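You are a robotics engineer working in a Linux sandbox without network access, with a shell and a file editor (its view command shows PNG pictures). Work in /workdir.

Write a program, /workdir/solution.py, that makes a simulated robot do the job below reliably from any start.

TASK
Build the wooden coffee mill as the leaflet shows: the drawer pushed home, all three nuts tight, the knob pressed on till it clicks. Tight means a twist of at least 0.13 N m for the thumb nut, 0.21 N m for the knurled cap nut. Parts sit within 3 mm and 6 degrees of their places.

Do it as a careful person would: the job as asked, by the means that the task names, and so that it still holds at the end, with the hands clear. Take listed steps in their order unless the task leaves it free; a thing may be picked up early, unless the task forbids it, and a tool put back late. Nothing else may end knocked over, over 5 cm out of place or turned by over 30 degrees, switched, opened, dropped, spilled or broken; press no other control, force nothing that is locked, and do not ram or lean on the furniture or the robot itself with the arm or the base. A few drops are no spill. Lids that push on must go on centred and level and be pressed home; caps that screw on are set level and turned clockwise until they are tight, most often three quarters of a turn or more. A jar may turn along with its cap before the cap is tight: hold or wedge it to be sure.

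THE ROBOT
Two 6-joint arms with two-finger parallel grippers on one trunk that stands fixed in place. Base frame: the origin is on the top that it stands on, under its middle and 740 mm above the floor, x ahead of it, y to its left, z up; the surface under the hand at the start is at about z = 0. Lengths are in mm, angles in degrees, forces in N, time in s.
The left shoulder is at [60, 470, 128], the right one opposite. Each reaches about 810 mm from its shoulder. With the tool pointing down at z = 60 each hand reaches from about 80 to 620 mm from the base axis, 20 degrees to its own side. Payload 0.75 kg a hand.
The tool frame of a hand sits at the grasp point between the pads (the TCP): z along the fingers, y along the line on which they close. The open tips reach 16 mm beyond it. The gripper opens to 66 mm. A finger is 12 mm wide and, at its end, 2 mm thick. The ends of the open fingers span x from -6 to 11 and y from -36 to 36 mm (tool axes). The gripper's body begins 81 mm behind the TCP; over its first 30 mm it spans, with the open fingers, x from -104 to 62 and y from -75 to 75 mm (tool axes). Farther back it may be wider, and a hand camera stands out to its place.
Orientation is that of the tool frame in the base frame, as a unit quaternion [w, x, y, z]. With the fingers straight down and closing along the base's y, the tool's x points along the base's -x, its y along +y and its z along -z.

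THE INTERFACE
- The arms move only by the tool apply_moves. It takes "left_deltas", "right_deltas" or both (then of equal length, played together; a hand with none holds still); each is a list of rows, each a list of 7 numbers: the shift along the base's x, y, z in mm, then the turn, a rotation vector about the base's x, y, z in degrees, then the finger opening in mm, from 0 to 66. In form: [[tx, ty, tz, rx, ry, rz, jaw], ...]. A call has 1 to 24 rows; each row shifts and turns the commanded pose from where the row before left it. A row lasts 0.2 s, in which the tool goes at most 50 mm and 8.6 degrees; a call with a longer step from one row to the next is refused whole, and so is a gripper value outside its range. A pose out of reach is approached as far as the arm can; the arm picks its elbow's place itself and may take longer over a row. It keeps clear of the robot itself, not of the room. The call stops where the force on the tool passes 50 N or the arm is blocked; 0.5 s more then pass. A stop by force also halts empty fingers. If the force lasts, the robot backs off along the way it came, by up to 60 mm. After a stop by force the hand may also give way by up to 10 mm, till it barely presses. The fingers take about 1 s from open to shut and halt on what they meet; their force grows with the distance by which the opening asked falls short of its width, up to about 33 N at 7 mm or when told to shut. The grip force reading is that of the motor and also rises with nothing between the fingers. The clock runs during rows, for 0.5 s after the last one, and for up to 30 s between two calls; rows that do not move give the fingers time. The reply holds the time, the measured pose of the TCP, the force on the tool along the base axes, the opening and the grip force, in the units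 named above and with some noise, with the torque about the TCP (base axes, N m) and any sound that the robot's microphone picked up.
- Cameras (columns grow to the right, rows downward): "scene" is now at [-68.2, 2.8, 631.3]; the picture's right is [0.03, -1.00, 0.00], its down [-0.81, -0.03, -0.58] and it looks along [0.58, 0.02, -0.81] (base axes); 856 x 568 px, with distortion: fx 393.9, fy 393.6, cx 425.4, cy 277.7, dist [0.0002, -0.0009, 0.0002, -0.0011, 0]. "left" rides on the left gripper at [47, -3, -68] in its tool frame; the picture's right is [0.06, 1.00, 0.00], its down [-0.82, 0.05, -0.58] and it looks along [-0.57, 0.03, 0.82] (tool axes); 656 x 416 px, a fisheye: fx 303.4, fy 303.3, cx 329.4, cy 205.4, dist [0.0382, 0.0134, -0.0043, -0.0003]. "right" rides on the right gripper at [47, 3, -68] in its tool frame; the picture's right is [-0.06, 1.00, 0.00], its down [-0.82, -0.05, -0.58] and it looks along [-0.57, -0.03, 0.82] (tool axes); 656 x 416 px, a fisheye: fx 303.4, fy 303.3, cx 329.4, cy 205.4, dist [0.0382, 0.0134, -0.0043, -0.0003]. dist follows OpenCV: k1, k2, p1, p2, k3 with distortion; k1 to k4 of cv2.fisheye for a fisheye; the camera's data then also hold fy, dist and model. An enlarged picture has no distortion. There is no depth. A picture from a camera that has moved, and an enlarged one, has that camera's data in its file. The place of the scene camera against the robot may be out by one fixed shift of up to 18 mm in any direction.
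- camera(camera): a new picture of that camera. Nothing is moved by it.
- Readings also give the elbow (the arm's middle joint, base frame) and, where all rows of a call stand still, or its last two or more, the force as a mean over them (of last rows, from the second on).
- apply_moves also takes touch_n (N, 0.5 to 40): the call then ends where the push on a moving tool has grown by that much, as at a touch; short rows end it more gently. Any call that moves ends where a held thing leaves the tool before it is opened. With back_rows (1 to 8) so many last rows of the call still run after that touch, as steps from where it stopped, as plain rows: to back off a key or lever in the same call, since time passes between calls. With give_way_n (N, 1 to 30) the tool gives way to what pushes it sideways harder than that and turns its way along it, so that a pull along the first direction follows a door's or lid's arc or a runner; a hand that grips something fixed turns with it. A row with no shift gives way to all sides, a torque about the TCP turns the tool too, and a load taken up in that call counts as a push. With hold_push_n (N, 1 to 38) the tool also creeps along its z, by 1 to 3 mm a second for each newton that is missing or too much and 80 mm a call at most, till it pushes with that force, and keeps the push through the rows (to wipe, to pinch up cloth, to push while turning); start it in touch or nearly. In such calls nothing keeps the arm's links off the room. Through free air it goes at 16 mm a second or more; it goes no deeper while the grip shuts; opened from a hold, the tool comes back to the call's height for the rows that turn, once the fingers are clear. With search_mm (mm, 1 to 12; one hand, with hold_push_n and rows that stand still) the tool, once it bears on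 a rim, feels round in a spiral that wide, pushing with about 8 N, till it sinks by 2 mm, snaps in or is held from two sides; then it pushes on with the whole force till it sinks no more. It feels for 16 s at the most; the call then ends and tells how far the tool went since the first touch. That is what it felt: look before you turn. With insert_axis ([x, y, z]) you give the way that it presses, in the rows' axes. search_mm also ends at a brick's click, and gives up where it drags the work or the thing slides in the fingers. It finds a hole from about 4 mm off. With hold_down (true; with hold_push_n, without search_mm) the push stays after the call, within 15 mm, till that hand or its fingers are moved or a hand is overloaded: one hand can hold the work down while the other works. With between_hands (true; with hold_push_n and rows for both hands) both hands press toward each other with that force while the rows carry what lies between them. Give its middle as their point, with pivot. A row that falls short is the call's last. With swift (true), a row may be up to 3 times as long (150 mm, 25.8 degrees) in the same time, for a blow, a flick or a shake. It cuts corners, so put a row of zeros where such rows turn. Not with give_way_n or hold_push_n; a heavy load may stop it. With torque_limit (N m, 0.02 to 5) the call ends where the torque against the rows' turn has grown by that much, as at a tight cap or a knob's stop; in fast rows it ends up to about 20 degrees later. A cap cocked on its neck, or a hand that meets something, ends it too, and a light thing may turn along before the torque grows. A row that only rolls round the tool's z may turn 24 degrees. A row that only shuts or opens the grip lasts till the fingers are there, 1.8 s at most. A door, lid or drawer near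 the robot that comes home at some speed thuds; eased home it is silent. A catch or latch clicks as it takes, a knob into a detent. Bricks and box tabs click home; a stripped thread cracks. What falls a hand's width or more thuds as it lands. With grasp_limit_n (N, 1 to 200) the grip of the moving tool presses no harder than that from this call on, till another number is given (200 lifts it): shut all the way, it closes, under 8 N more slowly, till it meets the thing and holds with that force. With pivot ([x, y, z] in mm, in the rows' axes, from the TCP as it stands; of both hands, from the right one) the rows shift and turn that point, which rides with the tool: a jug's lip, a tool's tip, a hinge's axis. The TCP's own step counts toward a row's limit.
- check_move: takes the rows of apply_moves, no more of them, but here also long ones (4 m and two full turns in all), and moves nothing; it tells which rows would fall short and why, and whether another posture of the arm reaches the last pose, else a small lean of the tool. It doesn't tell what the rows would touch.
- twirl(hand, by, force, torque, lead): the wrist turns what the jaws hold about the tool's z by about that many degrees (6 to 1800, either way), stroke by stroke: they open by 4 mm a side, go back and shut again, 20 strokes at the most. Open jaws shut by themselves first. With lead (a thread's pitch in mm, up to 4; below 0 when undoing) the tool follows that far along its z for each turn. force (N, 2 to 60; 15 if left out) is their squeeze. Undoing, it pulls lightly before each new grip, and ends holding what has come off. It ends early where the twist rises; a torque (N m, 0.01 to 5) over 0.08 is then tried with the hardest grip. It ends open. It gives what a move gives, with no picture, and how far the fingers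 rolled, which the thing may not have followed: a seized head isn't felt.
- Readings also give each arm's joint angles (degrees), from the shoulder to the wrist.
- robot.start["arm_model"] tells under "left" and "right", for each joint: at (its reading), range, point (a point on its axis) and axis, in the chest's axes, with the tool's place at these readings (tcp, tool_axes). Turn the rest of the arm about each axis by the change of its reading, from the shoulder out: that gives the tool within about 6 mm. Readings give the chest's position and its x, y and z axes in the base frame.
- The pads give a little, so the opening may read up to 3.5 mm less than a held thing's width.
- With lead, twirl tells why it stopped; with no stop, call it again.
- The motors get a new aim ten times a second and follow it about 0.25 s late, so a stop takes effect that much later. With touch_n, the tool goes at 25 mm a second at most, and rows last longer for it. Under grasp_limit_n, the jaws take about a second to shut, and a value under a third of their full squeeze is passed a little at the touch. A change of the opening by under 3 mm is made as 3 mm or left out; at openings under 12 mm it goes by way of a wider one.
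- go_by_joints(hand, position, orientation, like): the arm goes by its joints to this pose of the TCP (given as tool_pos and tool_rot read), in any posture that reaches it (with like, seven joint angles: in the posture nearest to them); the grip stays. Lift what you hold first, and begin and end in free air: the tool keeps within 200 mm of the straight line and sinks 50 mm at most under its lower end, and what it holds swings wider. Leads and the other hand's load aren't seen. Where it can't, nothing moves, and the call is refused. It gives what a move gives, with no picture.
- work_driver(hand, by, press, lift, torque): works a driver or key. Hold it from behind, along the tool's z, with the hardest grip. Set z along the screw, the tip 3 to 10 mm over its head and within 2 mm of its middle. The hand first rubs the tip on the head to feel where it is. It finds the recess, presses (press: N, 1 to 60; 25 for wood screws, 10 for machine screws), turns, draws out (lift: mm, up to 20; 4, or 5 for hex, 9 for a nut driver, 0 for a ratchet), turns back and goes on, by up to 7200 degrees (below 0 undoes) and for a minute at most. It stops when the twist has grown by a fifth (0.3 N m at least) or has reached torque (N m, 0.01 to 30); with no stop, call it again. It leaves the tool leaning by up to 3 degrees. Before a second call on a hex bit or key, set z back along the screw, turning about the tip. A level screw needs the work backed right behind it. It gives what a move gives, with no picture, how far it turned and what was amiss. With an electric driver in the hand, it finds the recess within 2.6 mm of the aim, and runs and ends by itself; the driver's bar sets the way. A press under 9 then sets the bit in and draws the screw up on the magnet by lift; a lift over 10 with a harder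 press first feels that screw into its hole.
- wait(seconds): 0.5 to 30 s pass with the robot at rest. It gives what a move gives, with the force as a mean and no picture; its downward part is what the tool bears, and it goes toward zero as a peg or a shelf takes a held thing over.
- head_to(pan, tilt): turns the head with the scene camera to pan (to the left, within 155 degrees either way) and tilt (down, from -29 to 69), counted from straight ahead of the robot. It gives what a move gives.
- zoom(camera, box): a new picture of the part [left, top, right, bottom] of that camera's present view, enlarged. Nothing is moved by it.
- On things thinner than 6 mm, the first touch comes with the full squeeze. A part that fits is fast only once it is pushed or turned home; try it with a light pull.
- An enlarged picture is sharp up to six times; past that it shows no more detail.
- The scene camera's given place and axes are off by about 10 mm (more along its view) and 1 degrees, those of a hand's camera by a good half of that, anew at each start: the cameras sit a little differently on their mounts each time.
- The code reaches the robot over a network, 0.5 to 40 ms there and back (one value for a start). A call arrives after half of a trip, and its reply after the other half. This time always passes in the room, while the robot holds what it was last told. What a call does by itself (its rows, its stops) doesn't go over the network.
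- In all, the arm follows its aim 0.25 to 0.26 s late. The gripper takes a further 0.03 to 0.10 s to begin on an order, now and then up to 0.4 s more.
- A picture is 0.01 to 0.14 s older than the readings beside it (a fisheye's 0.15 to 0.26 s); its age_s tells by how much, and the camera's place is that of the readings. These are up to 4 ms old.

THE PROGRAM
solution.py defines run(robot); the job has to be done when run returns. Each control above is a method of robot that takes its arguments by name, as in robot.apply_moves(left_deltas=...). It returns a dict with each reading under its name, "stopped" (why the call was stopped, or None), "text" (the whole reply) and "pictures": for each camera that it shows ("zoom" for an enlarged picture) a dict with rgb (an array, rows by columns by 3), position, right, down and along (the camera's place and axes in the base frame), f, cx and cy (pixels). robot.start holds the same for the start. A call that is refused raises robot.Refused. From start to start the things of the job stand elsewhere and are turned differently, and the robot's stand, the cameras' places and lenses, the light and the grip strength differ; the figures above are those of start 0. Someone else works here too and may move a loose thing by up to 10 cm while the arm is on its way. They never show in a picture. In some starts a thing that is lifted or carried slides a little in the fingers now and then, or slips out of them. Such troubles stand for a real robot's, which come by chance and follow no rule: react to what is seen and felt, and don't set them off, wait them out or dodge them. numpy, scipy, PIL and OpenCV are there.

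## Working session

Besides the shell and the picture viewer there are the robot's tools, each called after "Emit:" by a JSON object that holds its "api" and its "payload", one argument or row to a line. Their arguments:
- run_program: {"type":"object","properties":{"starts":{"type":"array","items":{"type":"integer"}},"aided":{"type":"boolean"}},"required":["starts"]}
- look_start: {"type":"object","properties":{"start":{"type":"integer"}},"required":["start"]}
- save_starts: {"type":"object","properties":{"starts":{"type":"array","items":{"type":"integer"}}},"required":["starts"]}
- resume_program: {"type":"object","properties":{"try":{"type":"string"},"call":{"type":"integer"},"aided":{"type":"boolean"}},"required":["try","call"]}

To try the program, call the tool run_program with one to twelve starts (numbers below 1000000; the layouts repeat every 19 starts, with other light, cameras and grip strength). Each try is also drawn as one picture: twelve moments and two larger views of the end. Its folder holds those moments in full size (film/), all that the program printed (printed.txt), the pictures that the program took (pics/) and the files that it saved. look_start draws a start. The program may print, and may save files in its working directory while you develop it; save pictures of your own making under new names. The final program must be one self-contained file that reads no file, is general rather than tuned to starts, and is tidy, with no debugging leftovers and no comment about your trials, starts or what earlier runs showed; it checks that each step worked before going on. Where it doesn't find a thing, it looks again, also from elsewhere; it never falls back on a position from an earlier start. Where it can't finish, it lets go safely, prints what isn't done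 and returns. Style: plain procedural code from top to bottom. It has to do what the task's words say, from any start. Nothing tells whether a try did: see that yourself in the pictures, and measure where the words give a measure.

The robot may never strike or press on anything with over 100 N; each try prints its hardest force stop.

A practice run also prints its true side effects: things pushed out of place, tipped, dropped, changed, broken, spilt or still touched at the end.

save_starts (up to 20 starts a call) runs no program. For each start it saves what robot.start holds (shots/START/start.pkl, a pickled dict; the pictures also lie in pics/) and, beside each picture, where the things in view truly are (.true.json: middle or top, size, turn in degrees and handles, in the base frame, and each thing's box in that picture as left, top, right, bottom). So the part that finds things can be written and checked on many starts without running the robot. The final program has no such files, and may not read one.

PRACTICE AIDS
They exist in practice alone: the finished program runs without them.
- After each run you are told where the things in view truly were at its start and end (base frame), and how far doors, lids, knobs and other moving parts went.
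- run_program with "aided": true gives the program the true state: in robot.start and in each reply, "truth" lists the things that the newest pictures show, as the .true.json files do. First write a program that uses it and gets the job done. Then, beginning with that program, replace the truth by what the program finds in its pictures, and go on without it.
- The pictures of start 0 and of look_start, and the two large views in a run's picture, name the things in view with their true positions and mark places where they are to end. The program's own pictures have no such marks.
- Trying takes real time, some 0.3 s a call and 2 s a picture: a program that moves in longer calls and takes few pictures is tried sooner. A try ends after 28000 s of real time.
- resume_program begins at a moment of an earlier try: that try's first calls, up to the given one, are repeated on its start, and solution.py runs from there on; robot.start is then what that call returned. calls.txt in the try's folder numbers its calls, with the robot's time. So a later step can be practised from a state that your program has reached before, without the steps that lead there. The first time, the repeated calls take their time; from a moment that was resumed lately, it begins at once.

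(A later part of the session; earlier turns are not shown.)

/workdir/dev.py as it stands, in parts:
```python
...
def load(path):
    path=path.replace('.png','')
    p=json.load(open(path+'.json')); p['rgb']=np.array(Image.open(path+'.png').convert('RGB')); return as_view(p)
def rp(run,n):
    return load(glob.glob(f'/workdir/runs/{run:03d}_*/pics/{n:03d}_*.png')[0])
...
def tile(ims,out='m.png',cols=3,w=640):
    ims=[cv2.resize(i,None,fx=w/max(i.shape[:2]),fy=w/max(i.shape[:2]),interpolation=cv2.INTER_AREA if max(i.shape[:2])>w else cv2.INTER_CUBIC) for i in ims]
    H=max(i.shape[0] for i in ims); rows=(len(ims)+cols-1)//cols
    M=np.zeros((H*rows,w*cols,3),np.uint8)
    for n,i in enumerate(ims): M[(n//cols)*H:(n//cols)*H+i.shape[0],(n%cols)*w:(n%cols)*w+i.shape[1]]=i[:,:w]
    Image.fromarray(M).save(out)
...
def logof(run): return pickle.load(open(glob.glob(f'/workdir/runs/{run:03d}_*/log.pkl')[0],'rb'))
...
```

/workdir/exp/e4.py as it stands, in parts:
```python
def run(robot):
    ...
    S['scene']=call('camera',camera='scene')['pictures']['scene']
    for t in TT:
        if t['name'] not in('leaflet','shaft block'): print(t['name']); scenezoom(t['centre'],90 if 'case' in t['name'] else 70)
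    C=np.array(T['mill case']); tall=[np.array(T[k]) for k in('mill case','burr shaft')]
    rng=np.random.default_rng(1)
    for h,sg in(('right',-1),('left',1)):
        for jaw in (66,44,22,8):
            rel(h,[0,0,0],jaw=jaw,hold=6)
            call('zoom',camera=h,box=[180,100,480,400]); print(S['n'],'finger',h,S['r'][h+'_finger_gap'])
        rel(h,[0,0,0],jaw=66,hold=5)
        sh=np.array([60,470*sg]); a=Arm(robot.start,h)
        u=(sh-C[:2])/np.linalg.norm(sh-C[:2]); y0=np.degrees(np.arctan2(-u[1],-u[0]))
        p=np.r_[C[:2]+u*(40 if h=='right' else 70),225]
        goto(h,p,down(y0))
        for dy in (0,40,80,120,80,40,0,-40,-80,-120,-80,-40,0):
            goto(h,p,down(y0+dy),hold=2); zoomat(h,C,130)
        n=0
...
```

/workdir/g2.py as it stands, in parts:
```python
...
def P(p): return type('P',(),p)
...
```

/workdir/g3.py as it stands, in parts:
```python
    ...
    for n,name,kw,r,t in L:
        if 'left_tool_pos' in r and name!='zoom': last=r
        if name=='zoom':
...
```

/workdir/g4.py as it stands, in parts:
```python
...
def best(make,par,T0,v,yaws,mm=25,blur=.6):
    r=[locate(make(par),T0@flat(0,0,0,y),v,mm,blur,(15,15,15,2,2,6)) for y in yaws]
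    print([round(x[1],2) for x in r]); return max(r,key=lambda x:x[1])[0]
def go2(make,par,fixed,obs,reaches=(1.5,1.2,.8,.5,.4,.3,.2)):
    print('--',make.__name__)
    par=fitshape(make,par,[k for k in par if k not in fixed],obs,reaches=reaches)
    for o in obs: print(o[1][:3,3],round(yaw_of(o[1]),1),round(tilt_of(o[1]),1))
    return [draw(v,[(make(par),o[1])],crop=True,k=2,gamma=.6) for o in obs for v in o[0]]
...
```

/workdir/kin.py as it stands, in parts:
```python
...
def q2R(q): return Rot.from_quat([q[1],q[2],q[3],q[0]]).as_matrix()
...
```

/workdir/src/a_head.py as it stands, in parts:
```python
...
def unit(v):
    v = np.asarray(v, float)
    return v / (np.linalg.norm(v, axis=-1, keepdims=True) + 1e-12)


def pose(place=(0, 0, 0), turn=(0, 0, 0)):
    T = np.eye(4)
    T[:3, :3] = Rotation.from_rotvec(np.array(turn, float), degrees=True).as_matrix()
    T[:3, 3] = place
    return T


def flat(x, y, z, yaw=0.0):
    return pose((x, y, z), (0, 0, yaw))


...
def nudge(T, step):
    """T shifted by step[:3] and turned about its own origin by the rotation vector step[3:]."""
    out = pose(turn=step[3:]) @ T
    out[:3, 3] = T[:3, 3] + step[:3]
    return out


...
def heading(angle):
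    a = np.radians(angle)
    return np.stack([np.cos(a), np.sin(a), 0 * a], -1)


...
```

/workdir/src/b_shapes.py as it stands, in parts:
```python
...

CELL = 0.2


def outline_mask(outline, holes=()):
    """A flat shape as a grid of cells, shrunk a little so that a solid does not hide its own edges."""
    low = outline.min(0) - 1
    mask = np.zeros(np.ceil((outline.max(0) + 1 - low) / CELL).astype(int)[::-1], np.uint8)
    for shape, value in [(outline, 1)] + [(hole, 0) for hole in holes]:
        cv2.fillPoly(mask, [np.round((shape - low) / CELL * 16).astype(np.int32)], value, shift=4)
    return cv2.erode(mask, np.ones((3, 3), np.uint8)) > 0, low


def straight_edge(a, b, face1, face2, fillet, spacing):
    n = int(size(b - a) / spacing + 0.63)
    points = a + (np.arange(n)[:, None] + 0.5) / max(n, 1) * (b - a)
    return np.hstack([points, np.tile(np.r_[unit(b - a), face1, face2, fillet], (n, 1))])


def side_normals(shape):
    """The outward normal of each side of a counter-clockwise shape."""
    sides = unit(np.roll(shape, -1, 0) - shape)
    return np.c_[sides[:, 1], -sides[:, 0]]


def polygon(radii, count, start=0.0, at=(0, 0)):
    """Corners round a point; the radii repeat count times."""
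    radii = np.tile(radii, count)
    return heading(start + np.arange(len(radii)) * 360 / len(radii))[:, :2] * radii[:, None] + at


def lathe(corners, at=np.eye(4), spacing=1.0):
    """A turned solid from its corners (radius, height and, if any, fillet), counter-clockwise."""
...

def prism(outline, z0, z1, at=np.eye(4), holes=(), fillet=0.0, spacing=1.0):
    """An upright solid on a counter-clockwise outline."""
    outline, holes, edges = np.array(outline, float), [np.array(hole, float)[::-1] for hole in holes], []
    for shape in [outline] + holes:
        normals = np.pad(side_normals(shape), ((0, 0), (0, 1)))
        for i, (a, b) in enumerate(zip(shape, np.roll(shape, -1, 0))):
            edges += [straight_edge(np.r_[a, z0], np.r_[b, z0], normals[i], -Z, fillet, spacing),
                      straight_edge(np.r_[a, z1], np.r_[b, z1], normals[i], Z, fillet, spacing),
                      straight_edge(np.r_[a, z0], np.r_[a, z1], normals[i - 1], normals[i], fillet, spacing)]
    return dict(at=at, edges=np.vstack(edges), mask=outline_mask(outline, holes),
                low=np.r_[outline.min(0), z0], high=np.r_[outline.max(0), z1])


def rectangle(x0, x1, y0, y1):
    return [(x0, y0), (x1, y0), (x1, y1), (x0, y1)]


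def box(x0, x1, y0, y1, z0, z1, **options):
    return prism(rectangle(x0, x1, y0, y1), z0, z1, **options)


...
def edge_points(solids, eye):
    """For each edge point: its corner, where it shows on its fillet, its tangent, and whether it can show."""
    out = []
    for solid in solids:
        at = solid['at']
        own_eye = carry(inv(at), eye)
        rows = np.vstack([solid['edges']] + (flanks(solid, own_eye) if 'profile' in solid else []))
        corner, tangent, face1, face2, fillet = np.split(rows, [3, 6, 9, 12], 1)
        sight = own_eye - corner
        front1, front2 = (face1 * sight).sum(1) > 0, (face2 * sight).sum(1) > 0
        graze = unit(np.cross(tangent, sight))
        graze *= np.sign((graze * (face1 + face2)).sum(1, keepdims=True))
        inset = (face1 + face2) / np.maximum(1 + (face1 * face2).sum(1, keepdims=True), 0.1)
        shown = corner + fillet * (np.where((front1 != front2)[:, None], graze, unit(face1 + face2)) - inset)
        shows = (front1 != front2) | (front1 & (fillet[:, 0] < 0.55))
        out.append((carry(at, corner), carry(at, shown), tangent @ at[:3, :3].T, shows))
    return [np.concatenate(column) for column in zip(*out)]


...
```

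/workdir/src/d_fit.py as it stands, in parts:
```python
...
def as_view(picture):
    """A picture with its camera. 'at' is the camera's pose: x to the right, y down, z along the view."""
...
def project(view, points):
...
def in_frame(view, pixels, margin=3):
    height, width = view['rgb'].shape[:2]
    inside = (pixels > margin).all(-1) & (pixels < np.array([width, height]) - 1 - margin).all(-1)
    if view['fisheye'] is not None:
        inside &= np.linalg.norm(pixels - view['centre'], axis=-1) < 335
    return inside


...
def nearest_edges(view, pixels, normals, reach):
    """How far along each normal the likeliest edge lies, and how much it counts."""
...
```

View /workdir/m.png

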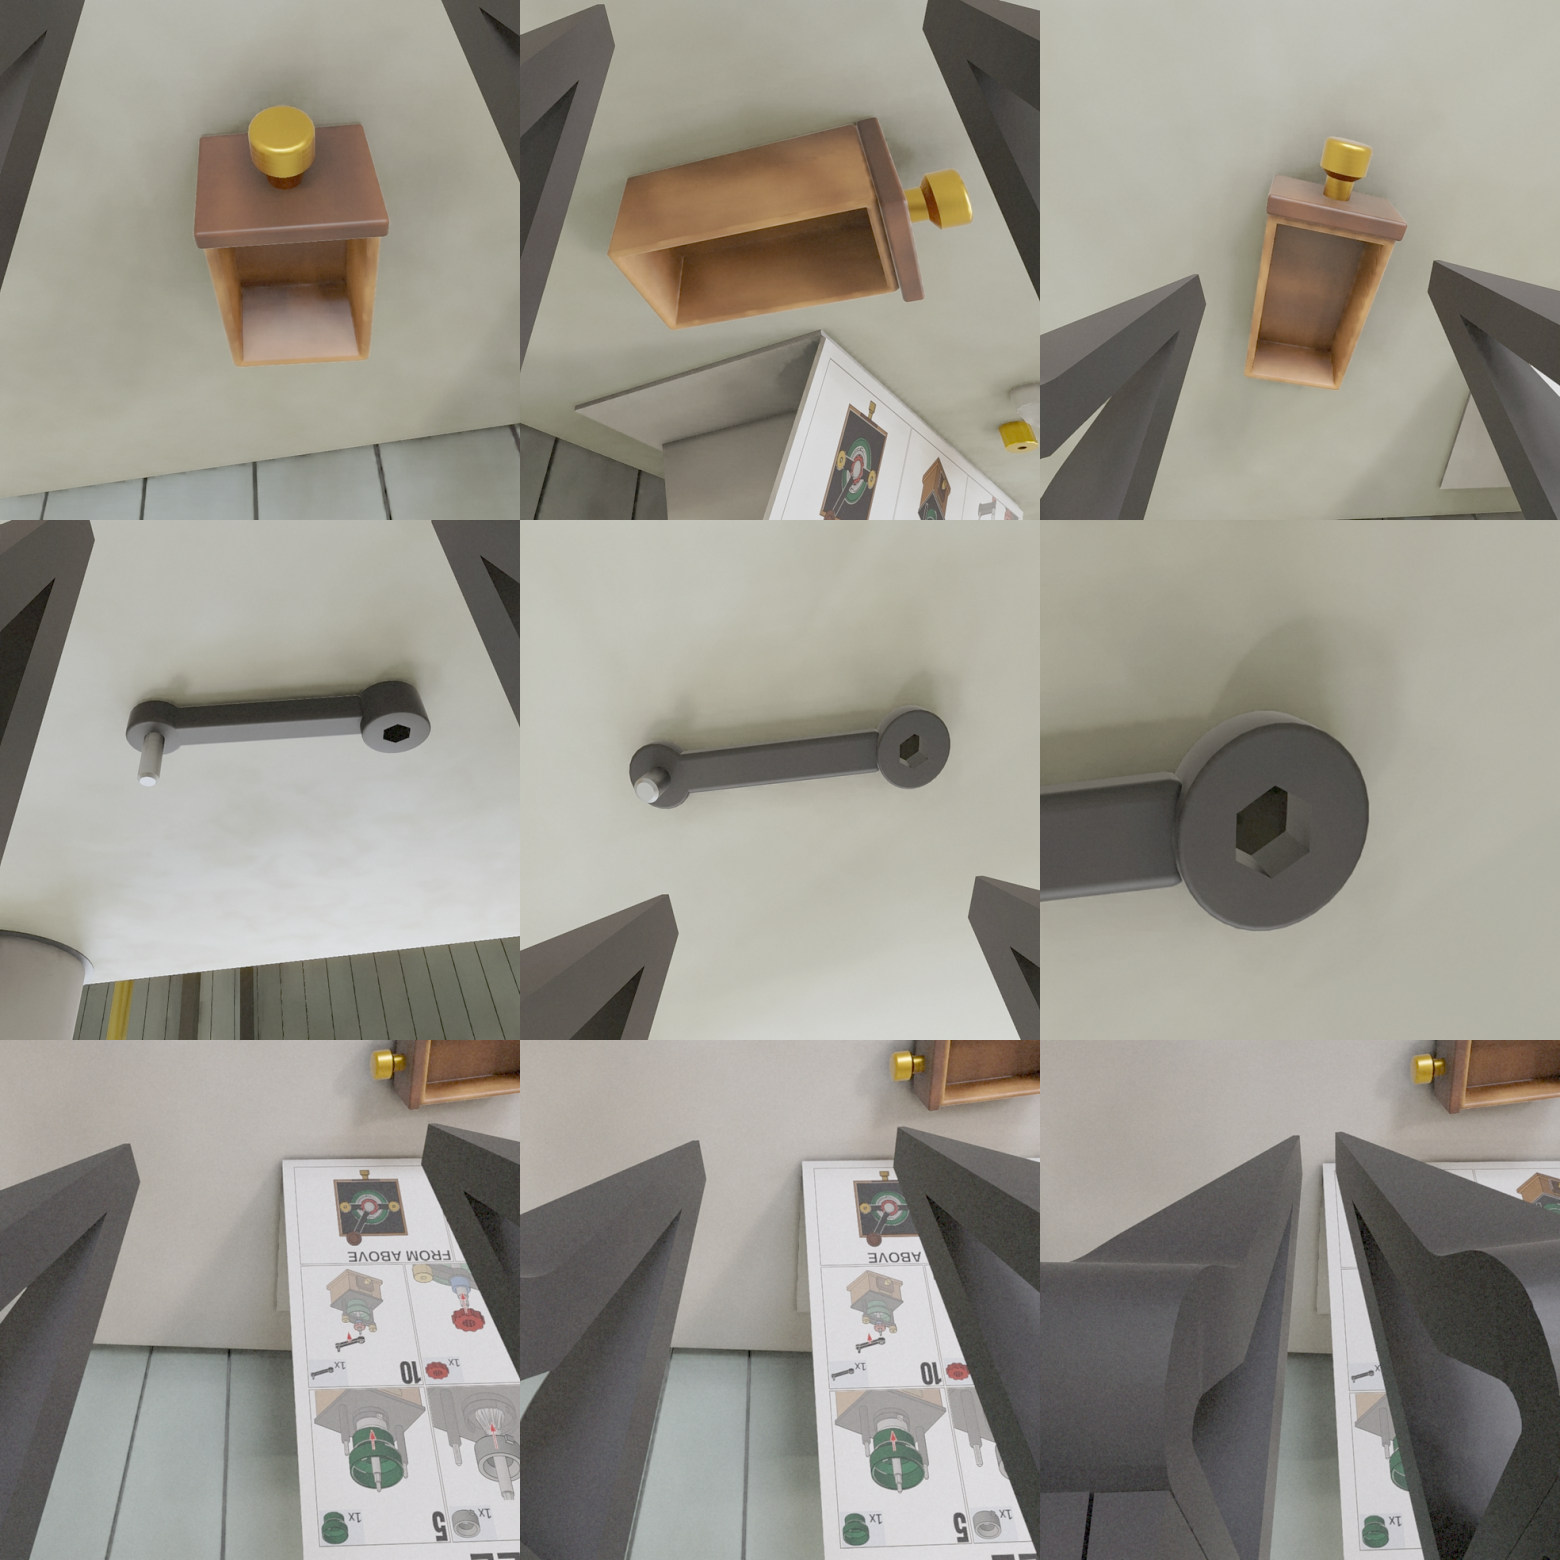

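```bash
cd /workdir && python3 - <<'E'
import re
s=open('src/b_shapes.py').read()
old=s[s.index('def prism('):s.index('def rectangle(')]
new='''def prism(outline, z0, z1, at=np.eye(4), holes=(), fillet=0.0, bevel=0.0, spacing=1.0):
    """An upright solid on a counter-clockwise outline; a bevel cuts its upper and lower edges."""
    outline, holes, edges = np.array(outline, float), [np.array(hole, float)[::-1] for hole in holes], []
    for shape in [outline] + holes:
        normals = np.pad(side_normals(shape), ((0, 0), (0, 1)))
        before = np.roll(normals, 1, 0)
        bend = (normals * before).sum(1, keepdims=True)
        full = np.pad(shape, ((0, 0), (0, 1)))
        cut = full - bevel * (normals + before) / (1 + bend)
        for i, normal in enumerate(normals):
            j = (i + 1) % len(shape)
            for z, up in ((z0, -Z), (z1, Z)):
                slope = unit(normal + up) if bevel else normal
                edges.append(straight_edge(cut[i] + z * Z, cut[j] + z * Z, slope, up, fillet, spacing))
                if bevel:
                    level = z * Z - bevel * up
                    edges.append(straight_edge(full[i] + level, full[j] + level, normal, slope, 0, spacing))
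            edges.append(straight_edge(full[i] + (z0 + bevel) * Z, full[i] + (z1 - bevel) * Z, before[i], normal,
                                       fillet if bend[i] < 0.3 else SMOOTH, spacing))
    return dict(at=at, edges=np.vstack(edges), mask=outline_mask(outline, holes, 0.6 * bevel),
                low=np.r_[outline.min(0), z0], high=np.r_[outline.max(0), z1])


'''
s=s.replace(old,new)
s=s.replace('''def outline_mask(outline, holes=()):''','''def outline_mask(outline, holes=(), shrink=0.0):''')
s=s.replace('''    return cv2.erode(mask, np.ones((3, 3), np.uint8)) > 0, low''','''    return cv2.erode(mask, np.ones((3, 3), np.uint8), iterations=1 + round(shrink / CELL)) > 0, low''')
s=s.replace('CELL = 0.2\n','CELL = 0.2\nSMOOTH = 0.6  # an edge with this fillet or more shows only as an outline\n')
s=s.replace('(fillet[:, 0] < 0.55)','(fillet[:, 0] < SMOOTH)')
open('src/b_shapes.py','w').write(s)
E
cat > g5.py <<'E'
from g4 import *
def teeth(n,a,w,ro,rv): return np.array([heading(360/n*k+a+d)[:2]*r for k in range(n) for d,r in((-w,ro),(w,ro),(180/n,rv))])
def wheel(p):
    g=P(p); return [prism(teeth(10,0,g.aw,g.ro,g.rv),0,g.h,holes=[polygon([g.ho,g.hi],12,g.ha)],bevel=g.b,spacing=.7)]
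def nut(p):
    g=P(p); return [prism(teeth(12,0,g.aw,g.ro,g.rv),0,g.h,bevel=g.b,spacing=.7),lathe([(g.ri,0),(g.ri+1,0,1),(g.ri+1,g.h,1),(g.ri,g.h)],spacing=.5)]
def cap(p):
    g=P(p)
    return [prism(teeth(g.n,0,g.aw,g.ro,g.rv),0,g.h,bevel=g.b,spacing=.7),lathe([(0,g.h)]+[(g.d0*np.cos(a),g.h+(g.H-g.h)*np.sin(a),.6) for a in np.radians([0,18,36,54,72])]+[(0,g.H)],spacing=.7)]
def crank(p):
    g=P(p)
    return [lathe([(g.hx+1,0,1),(g.ro,0,.6),(g.ro,g.h,.6),(g.hx+1,g.h,1)]),prism(polygon([g.hx+1.8],6,30),0,g.h,holes=[polygon([g.hx],6,30)],spacing=.7),box(9,g.L-6,-g.w,g.w,g.b0,g.b1,fillet=.8),
      lathe([(0,g.e0),(g.er,g.e0,.6),(g.er,g.e1,.6),(g.pr,g.e1),(g.pr,g.top-g.c),(g.pr-g.c,g.top),(0,g.top)],flat(g.L,0,0))]
def drawer(p):
    g=P(p)
    return [prism(rectangle(-g.w,g.w,0,g.L),g.z0,g.h,holes=[rectangle(-g.w+g.t,g.w-g.t,g.t2,g.L-g.t)],spacing=1.5,fillet=.3),box(-g.w+1,g.w-1,1,g.L-1,g.z0,g.fl,spacing=1.5),box(-g.fw,g.fw,-g.ft,0,0,g.fh,fillet=1.5,spacing=1.5),
      lathe([(0,g.ft),(g.nr,g.ft),(g.nr,g.k0),(g.kr,g.k1,.6),(g.kr,g.k2,1.5),(0,g.k2)],pose((0,0,g.kz),(90,0,0)))]
if __name__=='__main__':
    ims=[]
    p=dict(aw=4,ro=17.5,rv=14.5,h=9,ho=6.2,hi=5.2,ha=0,b=.7); v=rp(3,153); ims+=go2(wheel,p,['ro'],[[[v],best(wheel,p,flat(197,53,0,173),v,[0,18])]])
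    p=dict(ro=10.5,rv=9.8,aw=3,h=13,ri=3,b=.5); v=rp(3,167); ims+=go2(nut,p,['ro'],[[[v],best(nut,p,flat(388,295,0,55),v,[0,15])]])
    p=dict(ro=11,rv=10.3,n=12,aw=3,h=11,d0=9.8,H=19,b=.5)
    obs=[[[v],best(cap,p,flat(134,-271,-5,64),v,[0,15])] for v in (rp(5,396),rp(5,402))]
    ims+=go2(cap,p,['ro','n'],obs)
    p=dict(hx=5.2,ro=11,h=10,L=80,w=6,b0=0,b1=7,e0=0,er=9.5,e1=8,pr=3.3,top=25,c=1)
    obs=[[v,best(crank,p,flat(176,-228,0,77)@flat(-39.5,0,0),v[0],[0],blur=1)] for v in ([rp(4,139),rp(4,140),rp(4,141)],[rp(4,147),rp(4,148)],[rp(3,117)])]
    a=go2(crank,p,['L'],obs,reaches=(3,2,1.5,1,.7,.5,.3)); ims+=[a[0],a[3],a[4],a[5]]
    p=dict(w=25,L=92,z0=0,h=37,t=3.5,t2=3.5,fl=3,fw=29,ft=8,fh=40,nr=5,k0=18,k1=20,kr=9,k2=30,kz=20)
    obs=[[[v],best(drawer,p,flat(504,-402,0,-108)@flat(0,-31,0),v,[0],blur=1.5)] for v in (rp(4,127),rp(4,133),rp(3,103))]
    ims+=go2(drawer,p,['fw'],obs,reaches=(5,4,3,2,1.5,1,.7,.5))
    tile(ims,cols=4,w=400)
E
python3 g5.py
```

```text
[np.float64(0.17), np.float64(0.18)]
-- wheel
aw=4.41(0.23) rv=14.58(0.09) h=9.42(0.27) ho=6.09(0.09) hi=5.65(0.10) ha=-0.27(1.73) b=0.01(0.04)
[202.08  60.1   -2.87] -157.2 4.0
[np.float64(0.35), np.float64(0.35)]
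-- nut
rv=9.93(0.06) aw=3.42(0.77) h=10.77(0.27) ri=3.10(0.06) b=0.00(0.04)
[383.07 297.33   7.28] 64.7 6.1
[np.float64(0.09), np.float64(0.19)]
[np.float64(0.1), np.float64(0.22)]
-- cap
rv=10.40(0.05) aw=3.25(0.56) h=9.48(0.11) d0=10.34(0.04) H=17.29(0.16) b=0.01(0.03)
[ 125.87 -275.29    1.22] 77.2 1.1
[ 130.55 -275.3     2.8 ] 77.3 0.6
[np.float64(0.31)]
[np.float64(0.29)]
[np.float64(0.32)]
-- crank
hx=4.89(0.03) ro=10.91(0.03) h=13.03(0.10) w=5.52(0.04) b0=0.55(0.13) b1=8.63(0.13) e0=0.36(0.19) er=9.80(0.07) e1=8.80(0.19) pr=3.52(0.03) top=24.91(0.18) c=1.01(0.06)
[ 165.41 -273.35   -5.38] 80.1 1.7
[ 165.29 -265.88   -3.32] 80.2 1.1
[ 170.11 -257.06   -4.38] 80.0 0.8
[np.float64(0.23)]
[np.float64(0.31)]
[np.float64(0.24)]
-- drawer
w=24.90(0.14) L=91.85(0.58) z0=-2.76(0.40) h=37.19(0.37) t=0.16(0.08) t2=2.47(0.15) fl=5.05(0.40) ft=9.19(0.17) fh=39.15(0.40) nr=5.76(0.15) k0=17.75(0.21) k1=20.65(0.53) kr=9.46(0.19) k2=30.84(0.26) kz=20.46(0.33)
[ 476.58 -381.17   -0.98] -106.2 1.5
[ 467.56 -385.38   -5.84] -105.3 1.0
[ 477.56 -386.7    -9.51] -105.3 1.7
```

View /workdir/m.png

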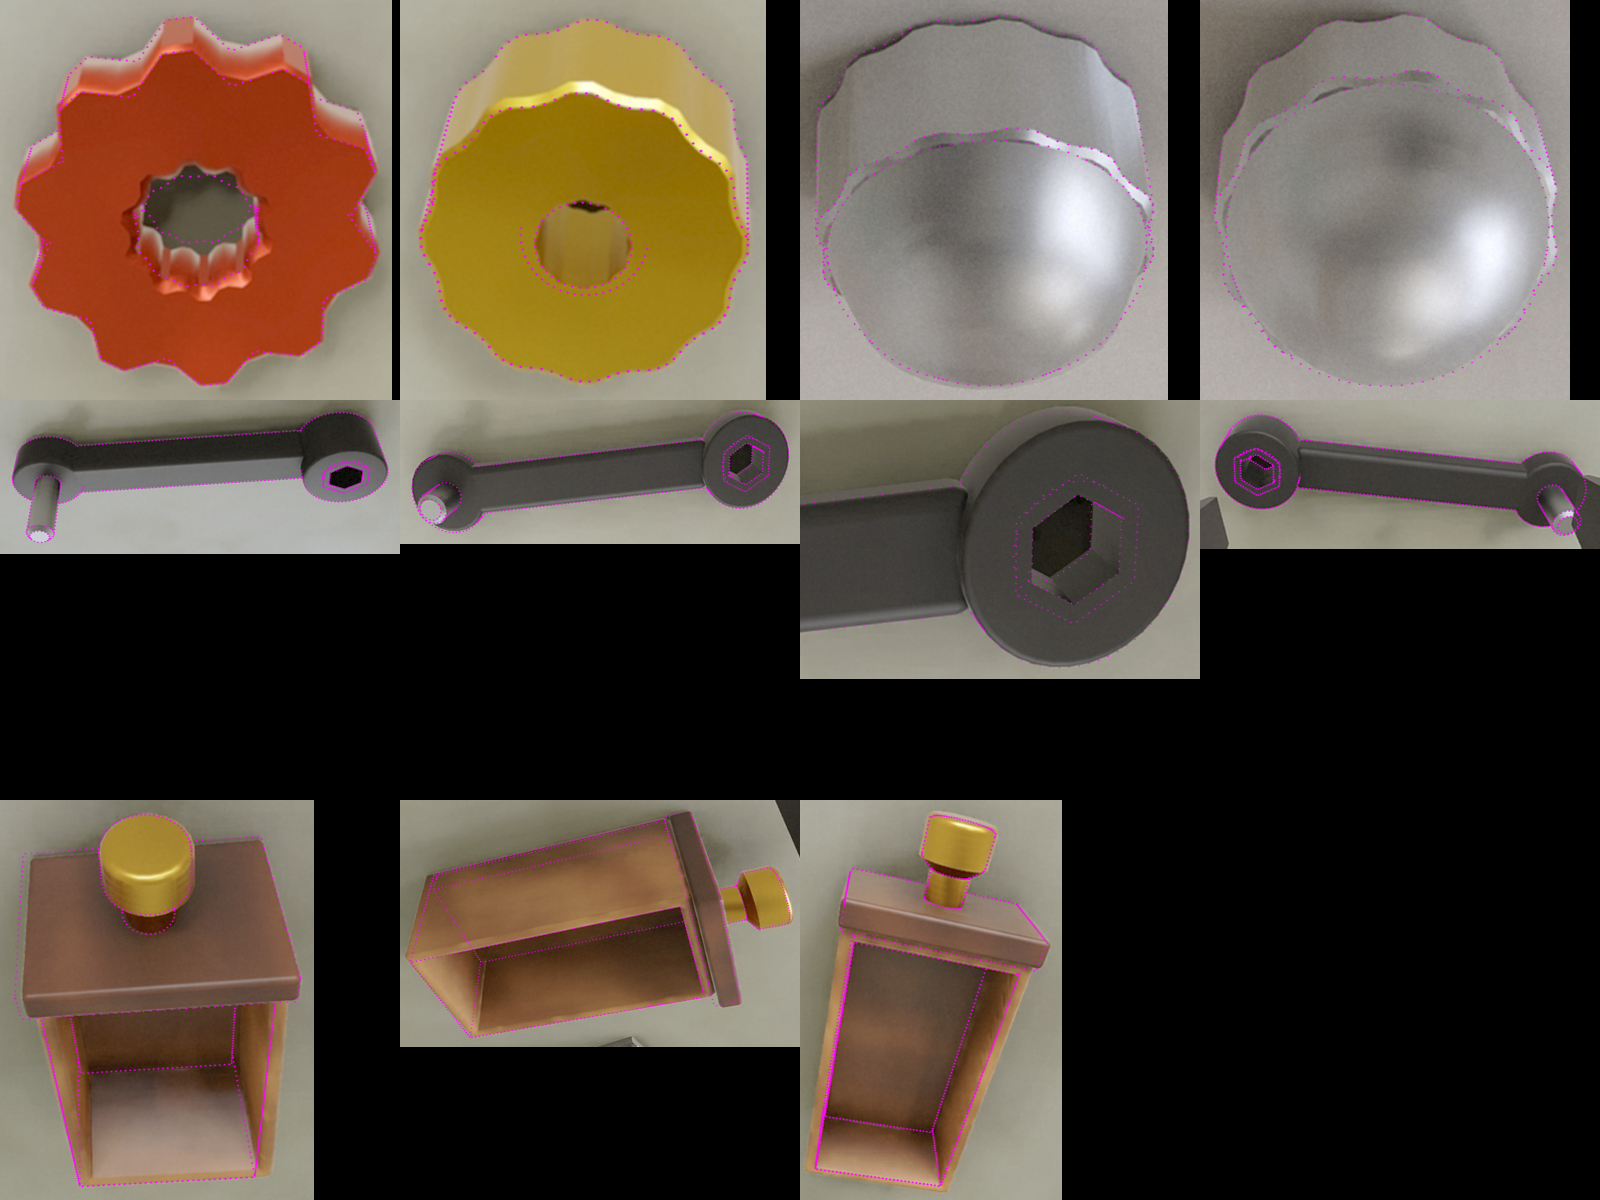

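```bash
cd /workdir && python3 - <<'E'
from dev import *
from kin import q2R
for s in range(0,19,3):
    st=pickle.load(open(f'shots/{s}/start.pkl','rb'))
    for h in ('left','right'):
        T=pose(st[h+'_tool_pos']);T[:3,:3]=q2R(st[h+'_tool_rot']); v=as_view(st['pictures'][h]); M=inv(T)@v['at']
        print(s,h,M[:3,3],Rotation.from_matrix(M[:3,:3]).as_rotvec(degrees=True),v['f'],v['centre'])
ims=[]
for s in (0,1,2,3):
    for h in ('left','right'):
        v=load(f'shots/{s}/pics/000_{h}.png'); ims.append((255*(v['rgb']/255.)**.5).astype(np.uint8))
tile(ims[:6],cols=2,w=656)
E
```

```text
0 left [ 46.11  -2.95 -67.68] [-28.13 -26.43  83.6 ] 303.4 [329.4 205.4]
0 right [ 46.67   3.61 -69.09] [-26.88 -28.55  90.25] 303.4 [329.4 205.4]
3 left [ 46.05  -2.65 -67.97] [-28.15 -26.37  83.57] 303.4 [329.4 205.4]
3 right [ 46.99   3.52 -68.85] [-26.95 -28.55  90.27] 303.4 [329.4 205.4]
6 left [ 46.14  -2.58 -67.57] [-28.04 -26.52  83.59] 303.4 [329.4 205.4]
6 right [ 46.74   3.52 -69.18] [-26.86 -28.52  90.25] 303.4 [329.4 205.4]
9 left [ 46.17  -2.47 -67.88] [-28.1  -26.52  83.53] 303.4 [329.4 205.4]
9 right [ 45.22   3.55 -67.41] [-26.91 -28.53  90.21] 303.4 [329.4 205.4]
12 left [ 46.01  -2.61 -67.68] [-28.2  -26.49  83.58] 303.4 [329.4 205.4]
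12 right [ 46.54   3.58 -68.99] [-26.93 -28.46  90.24] 303.4 [329.4 205.4]
15 left [ 46.26  -2.63 -67.58] [-28.   -26.47  83.66] 303.4 [329.4 205.4]
15 right [ 46.78   3.72 -68.99] [-26.81 -28.54  90.21] 303.4 [329.4 205.4]
18 left [ 45.93  -2.57 -67.77] [-28.02 -26.3   83.46] 303.4 [329.4 205.4]
18 right [ 46.73   3.75 -68.88] [-26.79 -28.36  90.19] 303.4 [329.4 205.4]
```

View /workdir/m.png

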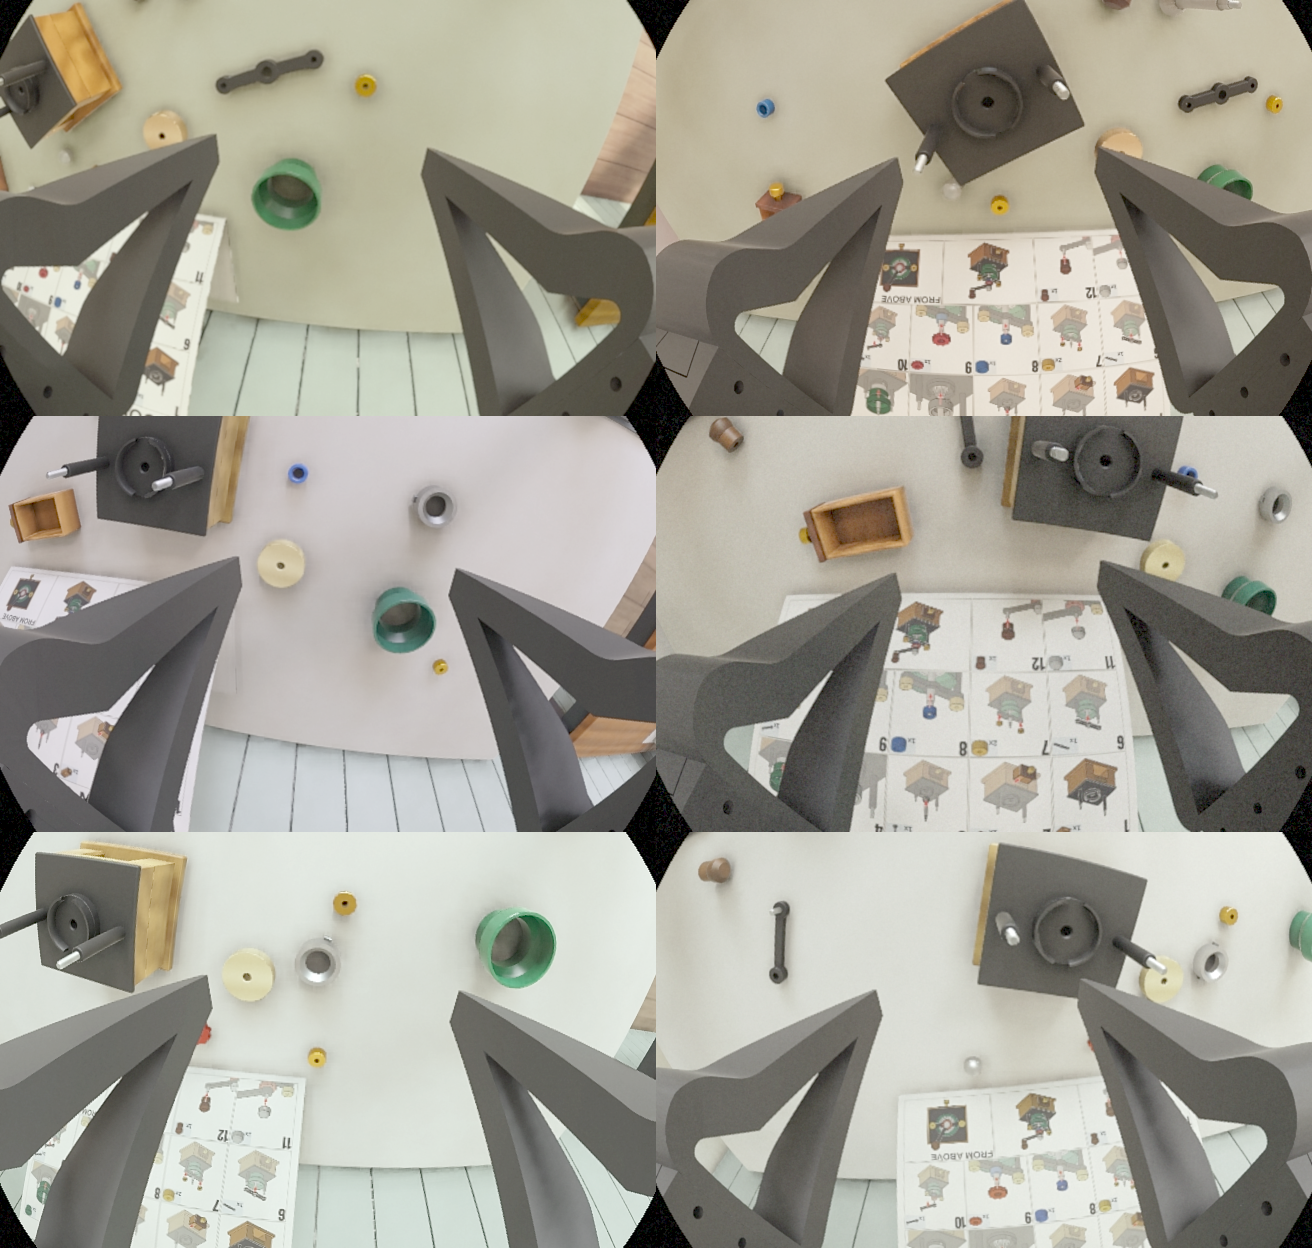

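```bash
cd /workdir && python3 - <<'E'
from dev import *
ims=[]
for r,n in ((5,216),(5,220)):
    v=rp(r,n); im=np.ascontiguousarray((255*np.clip(v['rgb']/140.,0,1)**.6).astype(np.uint8))
    for g in range(0,656,50):
        cv2.line(im,(g,0),(g,8),(255,0,0)); cv2.line(im,(0,g),(8,g),(255,0,0)); cv2.putText(im,str(g),(g,20),0,.35,(255,0,0)); cv2.putText(im,str(g),(10,g+4),0,.35,(255,0,0))
    ims.append(im); print(v['f'],v['centre'])
tile(ims,cols=2,w=656)
L=logof(5)
for n,name,kw,r,t in L:
    if name=='zoom' and kw['box']==[180,100,480,400]: print(n,kw,last[kw['camera']+'_finger_gap'],[k for k in r])
    if 'left_tool_pos' in r and name!='zoom': last=r
E
```

```text
534.5 [326.3 218.9]
534.5 [326.3 218.9]
18 {'camera': 'right', 'box': [180, 100, 480, 400]} 65.9 ['stopped', 'text', '1.76 times; it has an f, cx and cy of its own', 'truth']
20 {'camera': 'right', 'box': [180, 100, 480, 400]} 44.2 ['stopped', 'text', '1.76 times; it has an f, cx and cy of its own', 'truth']
22 {'camera': 'right', 'box': [180, 100, 480, 400]} 22.1 ['stopped', 'text', '1.76 times; it has an f, cx and cy of its own', 'truth']
24 {'camera': 'right', 'box': [180, 100, 480, 400]} 8.0 ['stopped', 'text', '1.76 times; it has an f, cx and cy of its own', 'truth']
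185 {'camera': 'left', 'box': [180, 100, 480, 400]} 65.9 ['stopped', 'text', '1.76 times; it has an f, cx and cy of its own', 'truth']
187 {'camera': 'left', 'box': [180, 100, 480, 400]} 44.2 ['stopped', 'text', '1.76 times; it has an f, cx and cy of its own', 'truth']
189 {'camera': 'left', 'box': [180, 100, 480, 400]} 22.1 ['stopped', 'text', '1.76 times; it has an f, cx and cy of its own', 'truth']
191 {'camera': 'left', 'box': [180, 100, 480, 400]} 8.0 ['stopped', 'text', '1.76 times; it has an f, cx and cy of its own', 'truth']
```

View /workdir/m.png

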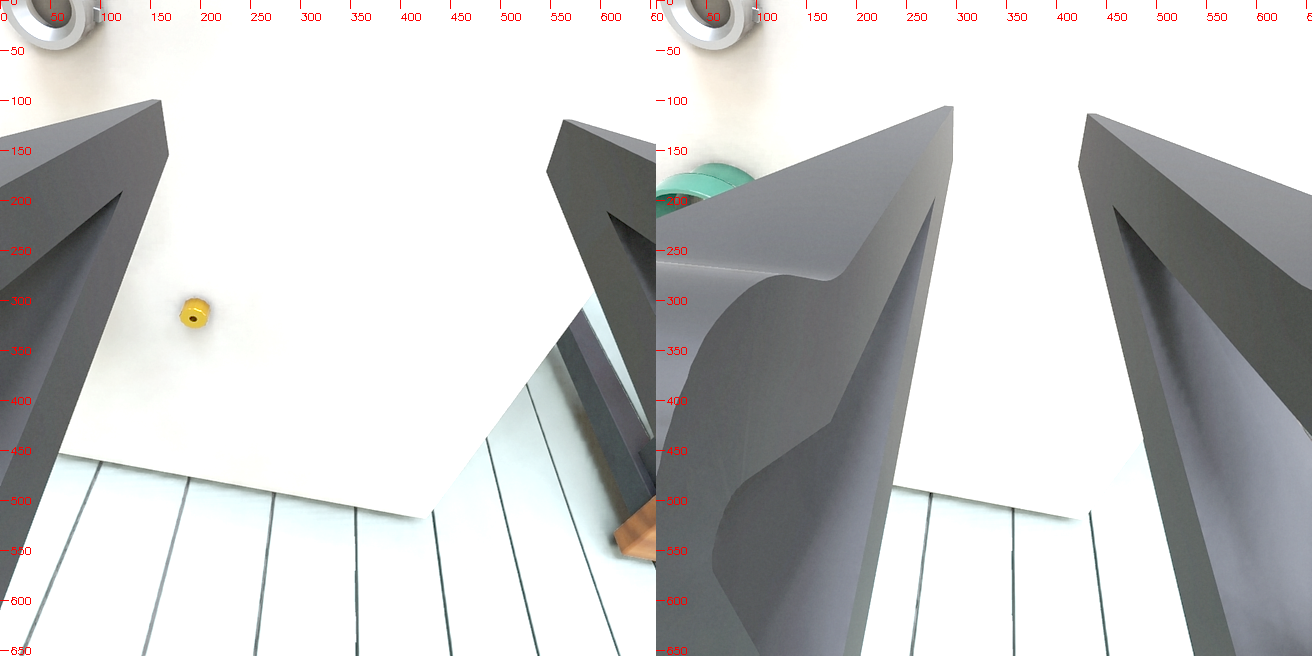

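```bash
cd /workdir && cat > g6.py <<'E'
from dev import *
from kin import q2R
from scipy.optimize import least_squares
L=logof(5); R={}
for n,name,kw,r,t in L:
    if name=='zoom' and kw['box']==[180,100,480,400]: R[n]=last
    if 'left_tool_pos' in r and name!='zoom': last=r
def mount(n,pic,h):
    r=R[n]; T=pose(r[h+'_tool_pos']);T[:3,:3]=q2R(r[h+'_tool_rot']); v=rp(5,pic); v['at']=inv(T)@v['at']; v['gap']=r[h+'_finger_gap']; return v
V={'right':[mount(n,p,'right') for n,p in((18,19),(20,21),(22,24),(24,26))],'left':[mount(n,p,'left') for n,p in((185,216),(187,218),(189,220),(191,222))]}
# lines in finger frame (x, y outward, z)
names='xa xb sa sb t k sk cx cz c1 c2 y0 ky'.split(); p0=dict(xa=6,xb=-6,sa=.25,sb=.1,t=1.5,k=.35,sk=.25,cx=0,cz=-5,c1=.2,c2=.05,y0=0,ky=0)
def lines(p,gapv,s):
    g=type('P',(),p); u=np.linspace(0.04,1,40)[:,None]
    A=np.array([g.xa,0,16]);B=np.array([g.xb,0,16]);C=np.array([g.cx,0,g.cz])
    Ls=[B+(A-B)*np.linspace(.1,.9,40)[:,None],A+u*40*np.array([g.sa,0,-1]),B+u*60*np.array([-g.sb,0,-1]),A+[0,g.t,0]+u*40*np.array([g.sk,g.k,-1]),C+u*20*np.array([g.c1,0,-1]),C+u*20*np.array([-g.c2,0,-1])]
    return [(l+[0,gapv/2+g.y0,0]+np.outer(16-l[:,2],[0,g.ky,0]))*[1,s,1] for l in Ls]
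def dist(px,q):
    d=unit(px[-1]-px[0]); return (q-px[0])@[-d[1],d[0]]
man={(0,-1):dict(A=(161,101),B=(168,155),C=(122,191),l={2:(0,610),1:(0,186),3:(0,137),4:(0,290)}),(0,1):dict(A=(564,120),B=(546,171),C=(607,211),l={}),
 (2,-1):dict(A=(297,107),B=(297,160),C=(279,197),l={2:(205,655),1:(187,270),3:(0,218),4:(175,422),5:(190,655)}),(2,1):dict(A=(432,114),B=(422,166),C=(457,206),l={2:(538,655),1:(640,281),3:(655,196),4:(655,437),5:(580,655)})}
def cam(v,x): return dict(v,at=nudge(v['at'],x))
def res0(x):
    p=dict(zip(names,x[6:])); out=[]
    for (i,s),m in man.items():
        v=cam(V['left'][i],x[:6]); y=s*(v['gap']/2+p['y0'])
        out+=list((project(v,np.array([[p['xa'],y,16],[p['xb'],y,16],[p['cx'],y,p['cz']]]))-[m['A'],m['B'],m['C']]).ravel())
        ls=lines(p,v['gap'],s)
        out+=[dist(project(v,ls[k]),np.array(q)) for k,q in m['l'].items()]
    return np.r_[out,x[:3]/10,x[3:6]/.5,(p['xa']+p['xb'])*10,p['ky']*300,(x[6:]-list(p0.values()))/5]
s=least_squares(res0,np.r_[np.zeros(6),list(p0.values())]); print(s.x[:6],dict(zip(names,s.x[6:].round(3).tolist())),s.fun.std())
x=np.r_[s.x[:6],[-5,0,-8,0,0,0],s.x[6:]]
# right start: tips by hand
def resr(y):
    p=dict(zip(names,x[12:])); v=cam(V['right'][0],y); g=v['gap']/2
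    return np.r_[(project(v,np.array([[p['xa'],-g,16],[p['xb'],-g,16],[p['xa'],g,16],[p['xb'],g,16]]))-np.array([(131,104),(140,141),(429,84),(421,122)])*656/520).ravel(),y[3:]/.3]
x[6:12]=least_squares(resr,np.zeros(6)).x
def allpx(x):
    p=dict(zip(names,x[12:])); out=[]
    for o,h in enumerate(('left','right')):
        for v in V[h]:
            c=cam(v,x[6*o:6*o+6])
            for s in(-1,1):
                for k,l in enumerate(lines(p,v['gap'],s)):
                    if v['gap']<10 and k in(4,5): continue
                    out.append((v,project(c,l)))
    return out
for reach in (14,9,6,4,3,3):
    M=[]
    for v,px in allpx(x):
        d=unit(px[-1]-px[0]); nm=np.tile([-d[1],d[0]],(len(px),1)); m,w=nearest_edges(v,px,nm,reach); M.append((px+nm*m[:,None],nm,np.sqrt(w*in_frame(v,px))))
    def res(x): return np.r_[np.concatenate([((px-q)*nm).sum(1)*w for (v,px),(q,nm,w) in zip(allpx(x),M)]),x[3:6]*2,x[9:12]*2,(x[12]+x[13])*100]
    s=least_squares(res,x,loss='cauchy',f_scale=reach/6); x=s.x
    print(reach,x[:12],dict(zip(names,x[12:].round(3).tolist())),np.median(np.abs(s.fun[s.fun!=0])))
ims={}
for v,px in allpx(x):
    im=ims.setdefault(id(v),np.ascontiguousarray((255*np.clip(v['rgb']/160.,0,1)**.6).astype(np.uint8)))
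    for u in px[::2]: cv2.circle(im,(int(u[0]*16),int(u[1]*16)),18,(255,0,255),-1,cv2.LINE_AA,4)
a=list(ims.values()); tile([a[1],a[2],a[5]],cols=3,w=560)
E
python3 g6.py
```

```text
[-2.69 -4.13 -2.64  0.61 -0.21  1.31] {'xa': 5.21, 'xb': -5.21, 'sa': 0.239, 'sb': 0.233, 't': 10.328, 'k': 0.431, 'sk': 0.074, 'cx': 1.267, 'cz': -6.727, 'c1': 0.244, 'c2': 0.251, 'y0': 1.591, 'ky': 0.046} 2.759487619851139
14 [-6.66 -5.47  1.7  -0.17  0.75  0.59 -3.59 -6.1  -2.09 -0.47  0.57  0.18] {'xa': 5.143, 'xb': -5.143, 'sa': 0.178, 'sb': 0.362, 't': 3.308, 'k': 0.324, 'sk': 0.191, 'cx': -1.431, 'cz': -1.7, 'c1': 0.188, 'c2': 0.217, 'y0': -0.122, 'ky': 0.097} 0.556059813785982
9 [-7.01 -5.6   1.67 -0.25  0.97  0.56 -4.15 -5.99 -2.74 -0.44  1.2   0.27] {'xa': 4.988, 'xb': -4.988, 'sa': 0.175, 'sb': 0.383, 't': 1.648, 'k': 0.357, 'sk': 0.173, 'cx': -1.725, 'cz': -0.462, 'c1': 0.173, 'c2': 0.233, 'y0': -0.123, 'ky': 0.102} 0.393093000042176
6 [-8.13 -5.54  1.09 -0.23  1.79  0.61 -5.4  -5.95 -3.42 -0.42  2.05  0.3 ] {'xa': 4.972, 'xb': -4.972, 'sa': 0.161, 'sb': 0.399, 't': 1.73, 'k': 0.351, 'sk': 0.16, 'cx': -1.931, 'cz': -0.627, 'c1': 0.158, 'c2': 0.264, 'y0': -0.115, 'ky': 0.103} 0.36176214182352895
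4 [-9.27 -5.48  0.5  -0.2   2.61  0.65 -6.65 -5.95 -4.02 -0.41  2.88  0.3 ] {'xa': 4.964, 'xb': -4.964, 'sa': 0.146, 'sb': 0.414, 't': 1.735, 'k': 0.349, 'sk': 0.146, 'cx': -2.151, 'cz': -0.653, 'c1': 0.142, 'c2': 0.281, 'y0': -0.108, 'ky': 0.103} 0.33253436085863886
3 [-9.64 -5.46  0.3  -0.2   2.88  0.67 -7.12 -5.96 -4.23 -0.42  3.19  0.3 ] {'xa': 4.955, 'xb': -4.955, 'sa': 0.141, 'sb': 0.42, 't': 1.733, 'k': 0.346, 'sk': 0.142, 'cx': -2.237, 'cz': -0.668, 'c1': 0.137, 'c2': 0.286, 'y0': -0.105, 'ky': 0.104} 0.3171652691668384
3 [-9.65 -5.46  0.31 -0.2   2.88  0.67 -7.12 -5.96 -4.22 -0.42  3.19  0.31] {'xa': 4.948, 'xb': -4.948, 'sa': 0.14, 'sb': 0.421, 't': 1.723, 'k': 0.347, 'sk': 0.142, 'cx': -2.246, 'cz': -0.64, 'c1': 0.137, 'c2': 0.283, 'y0': -0.107, 'ky': 0.104} 0.3233123341090875
```

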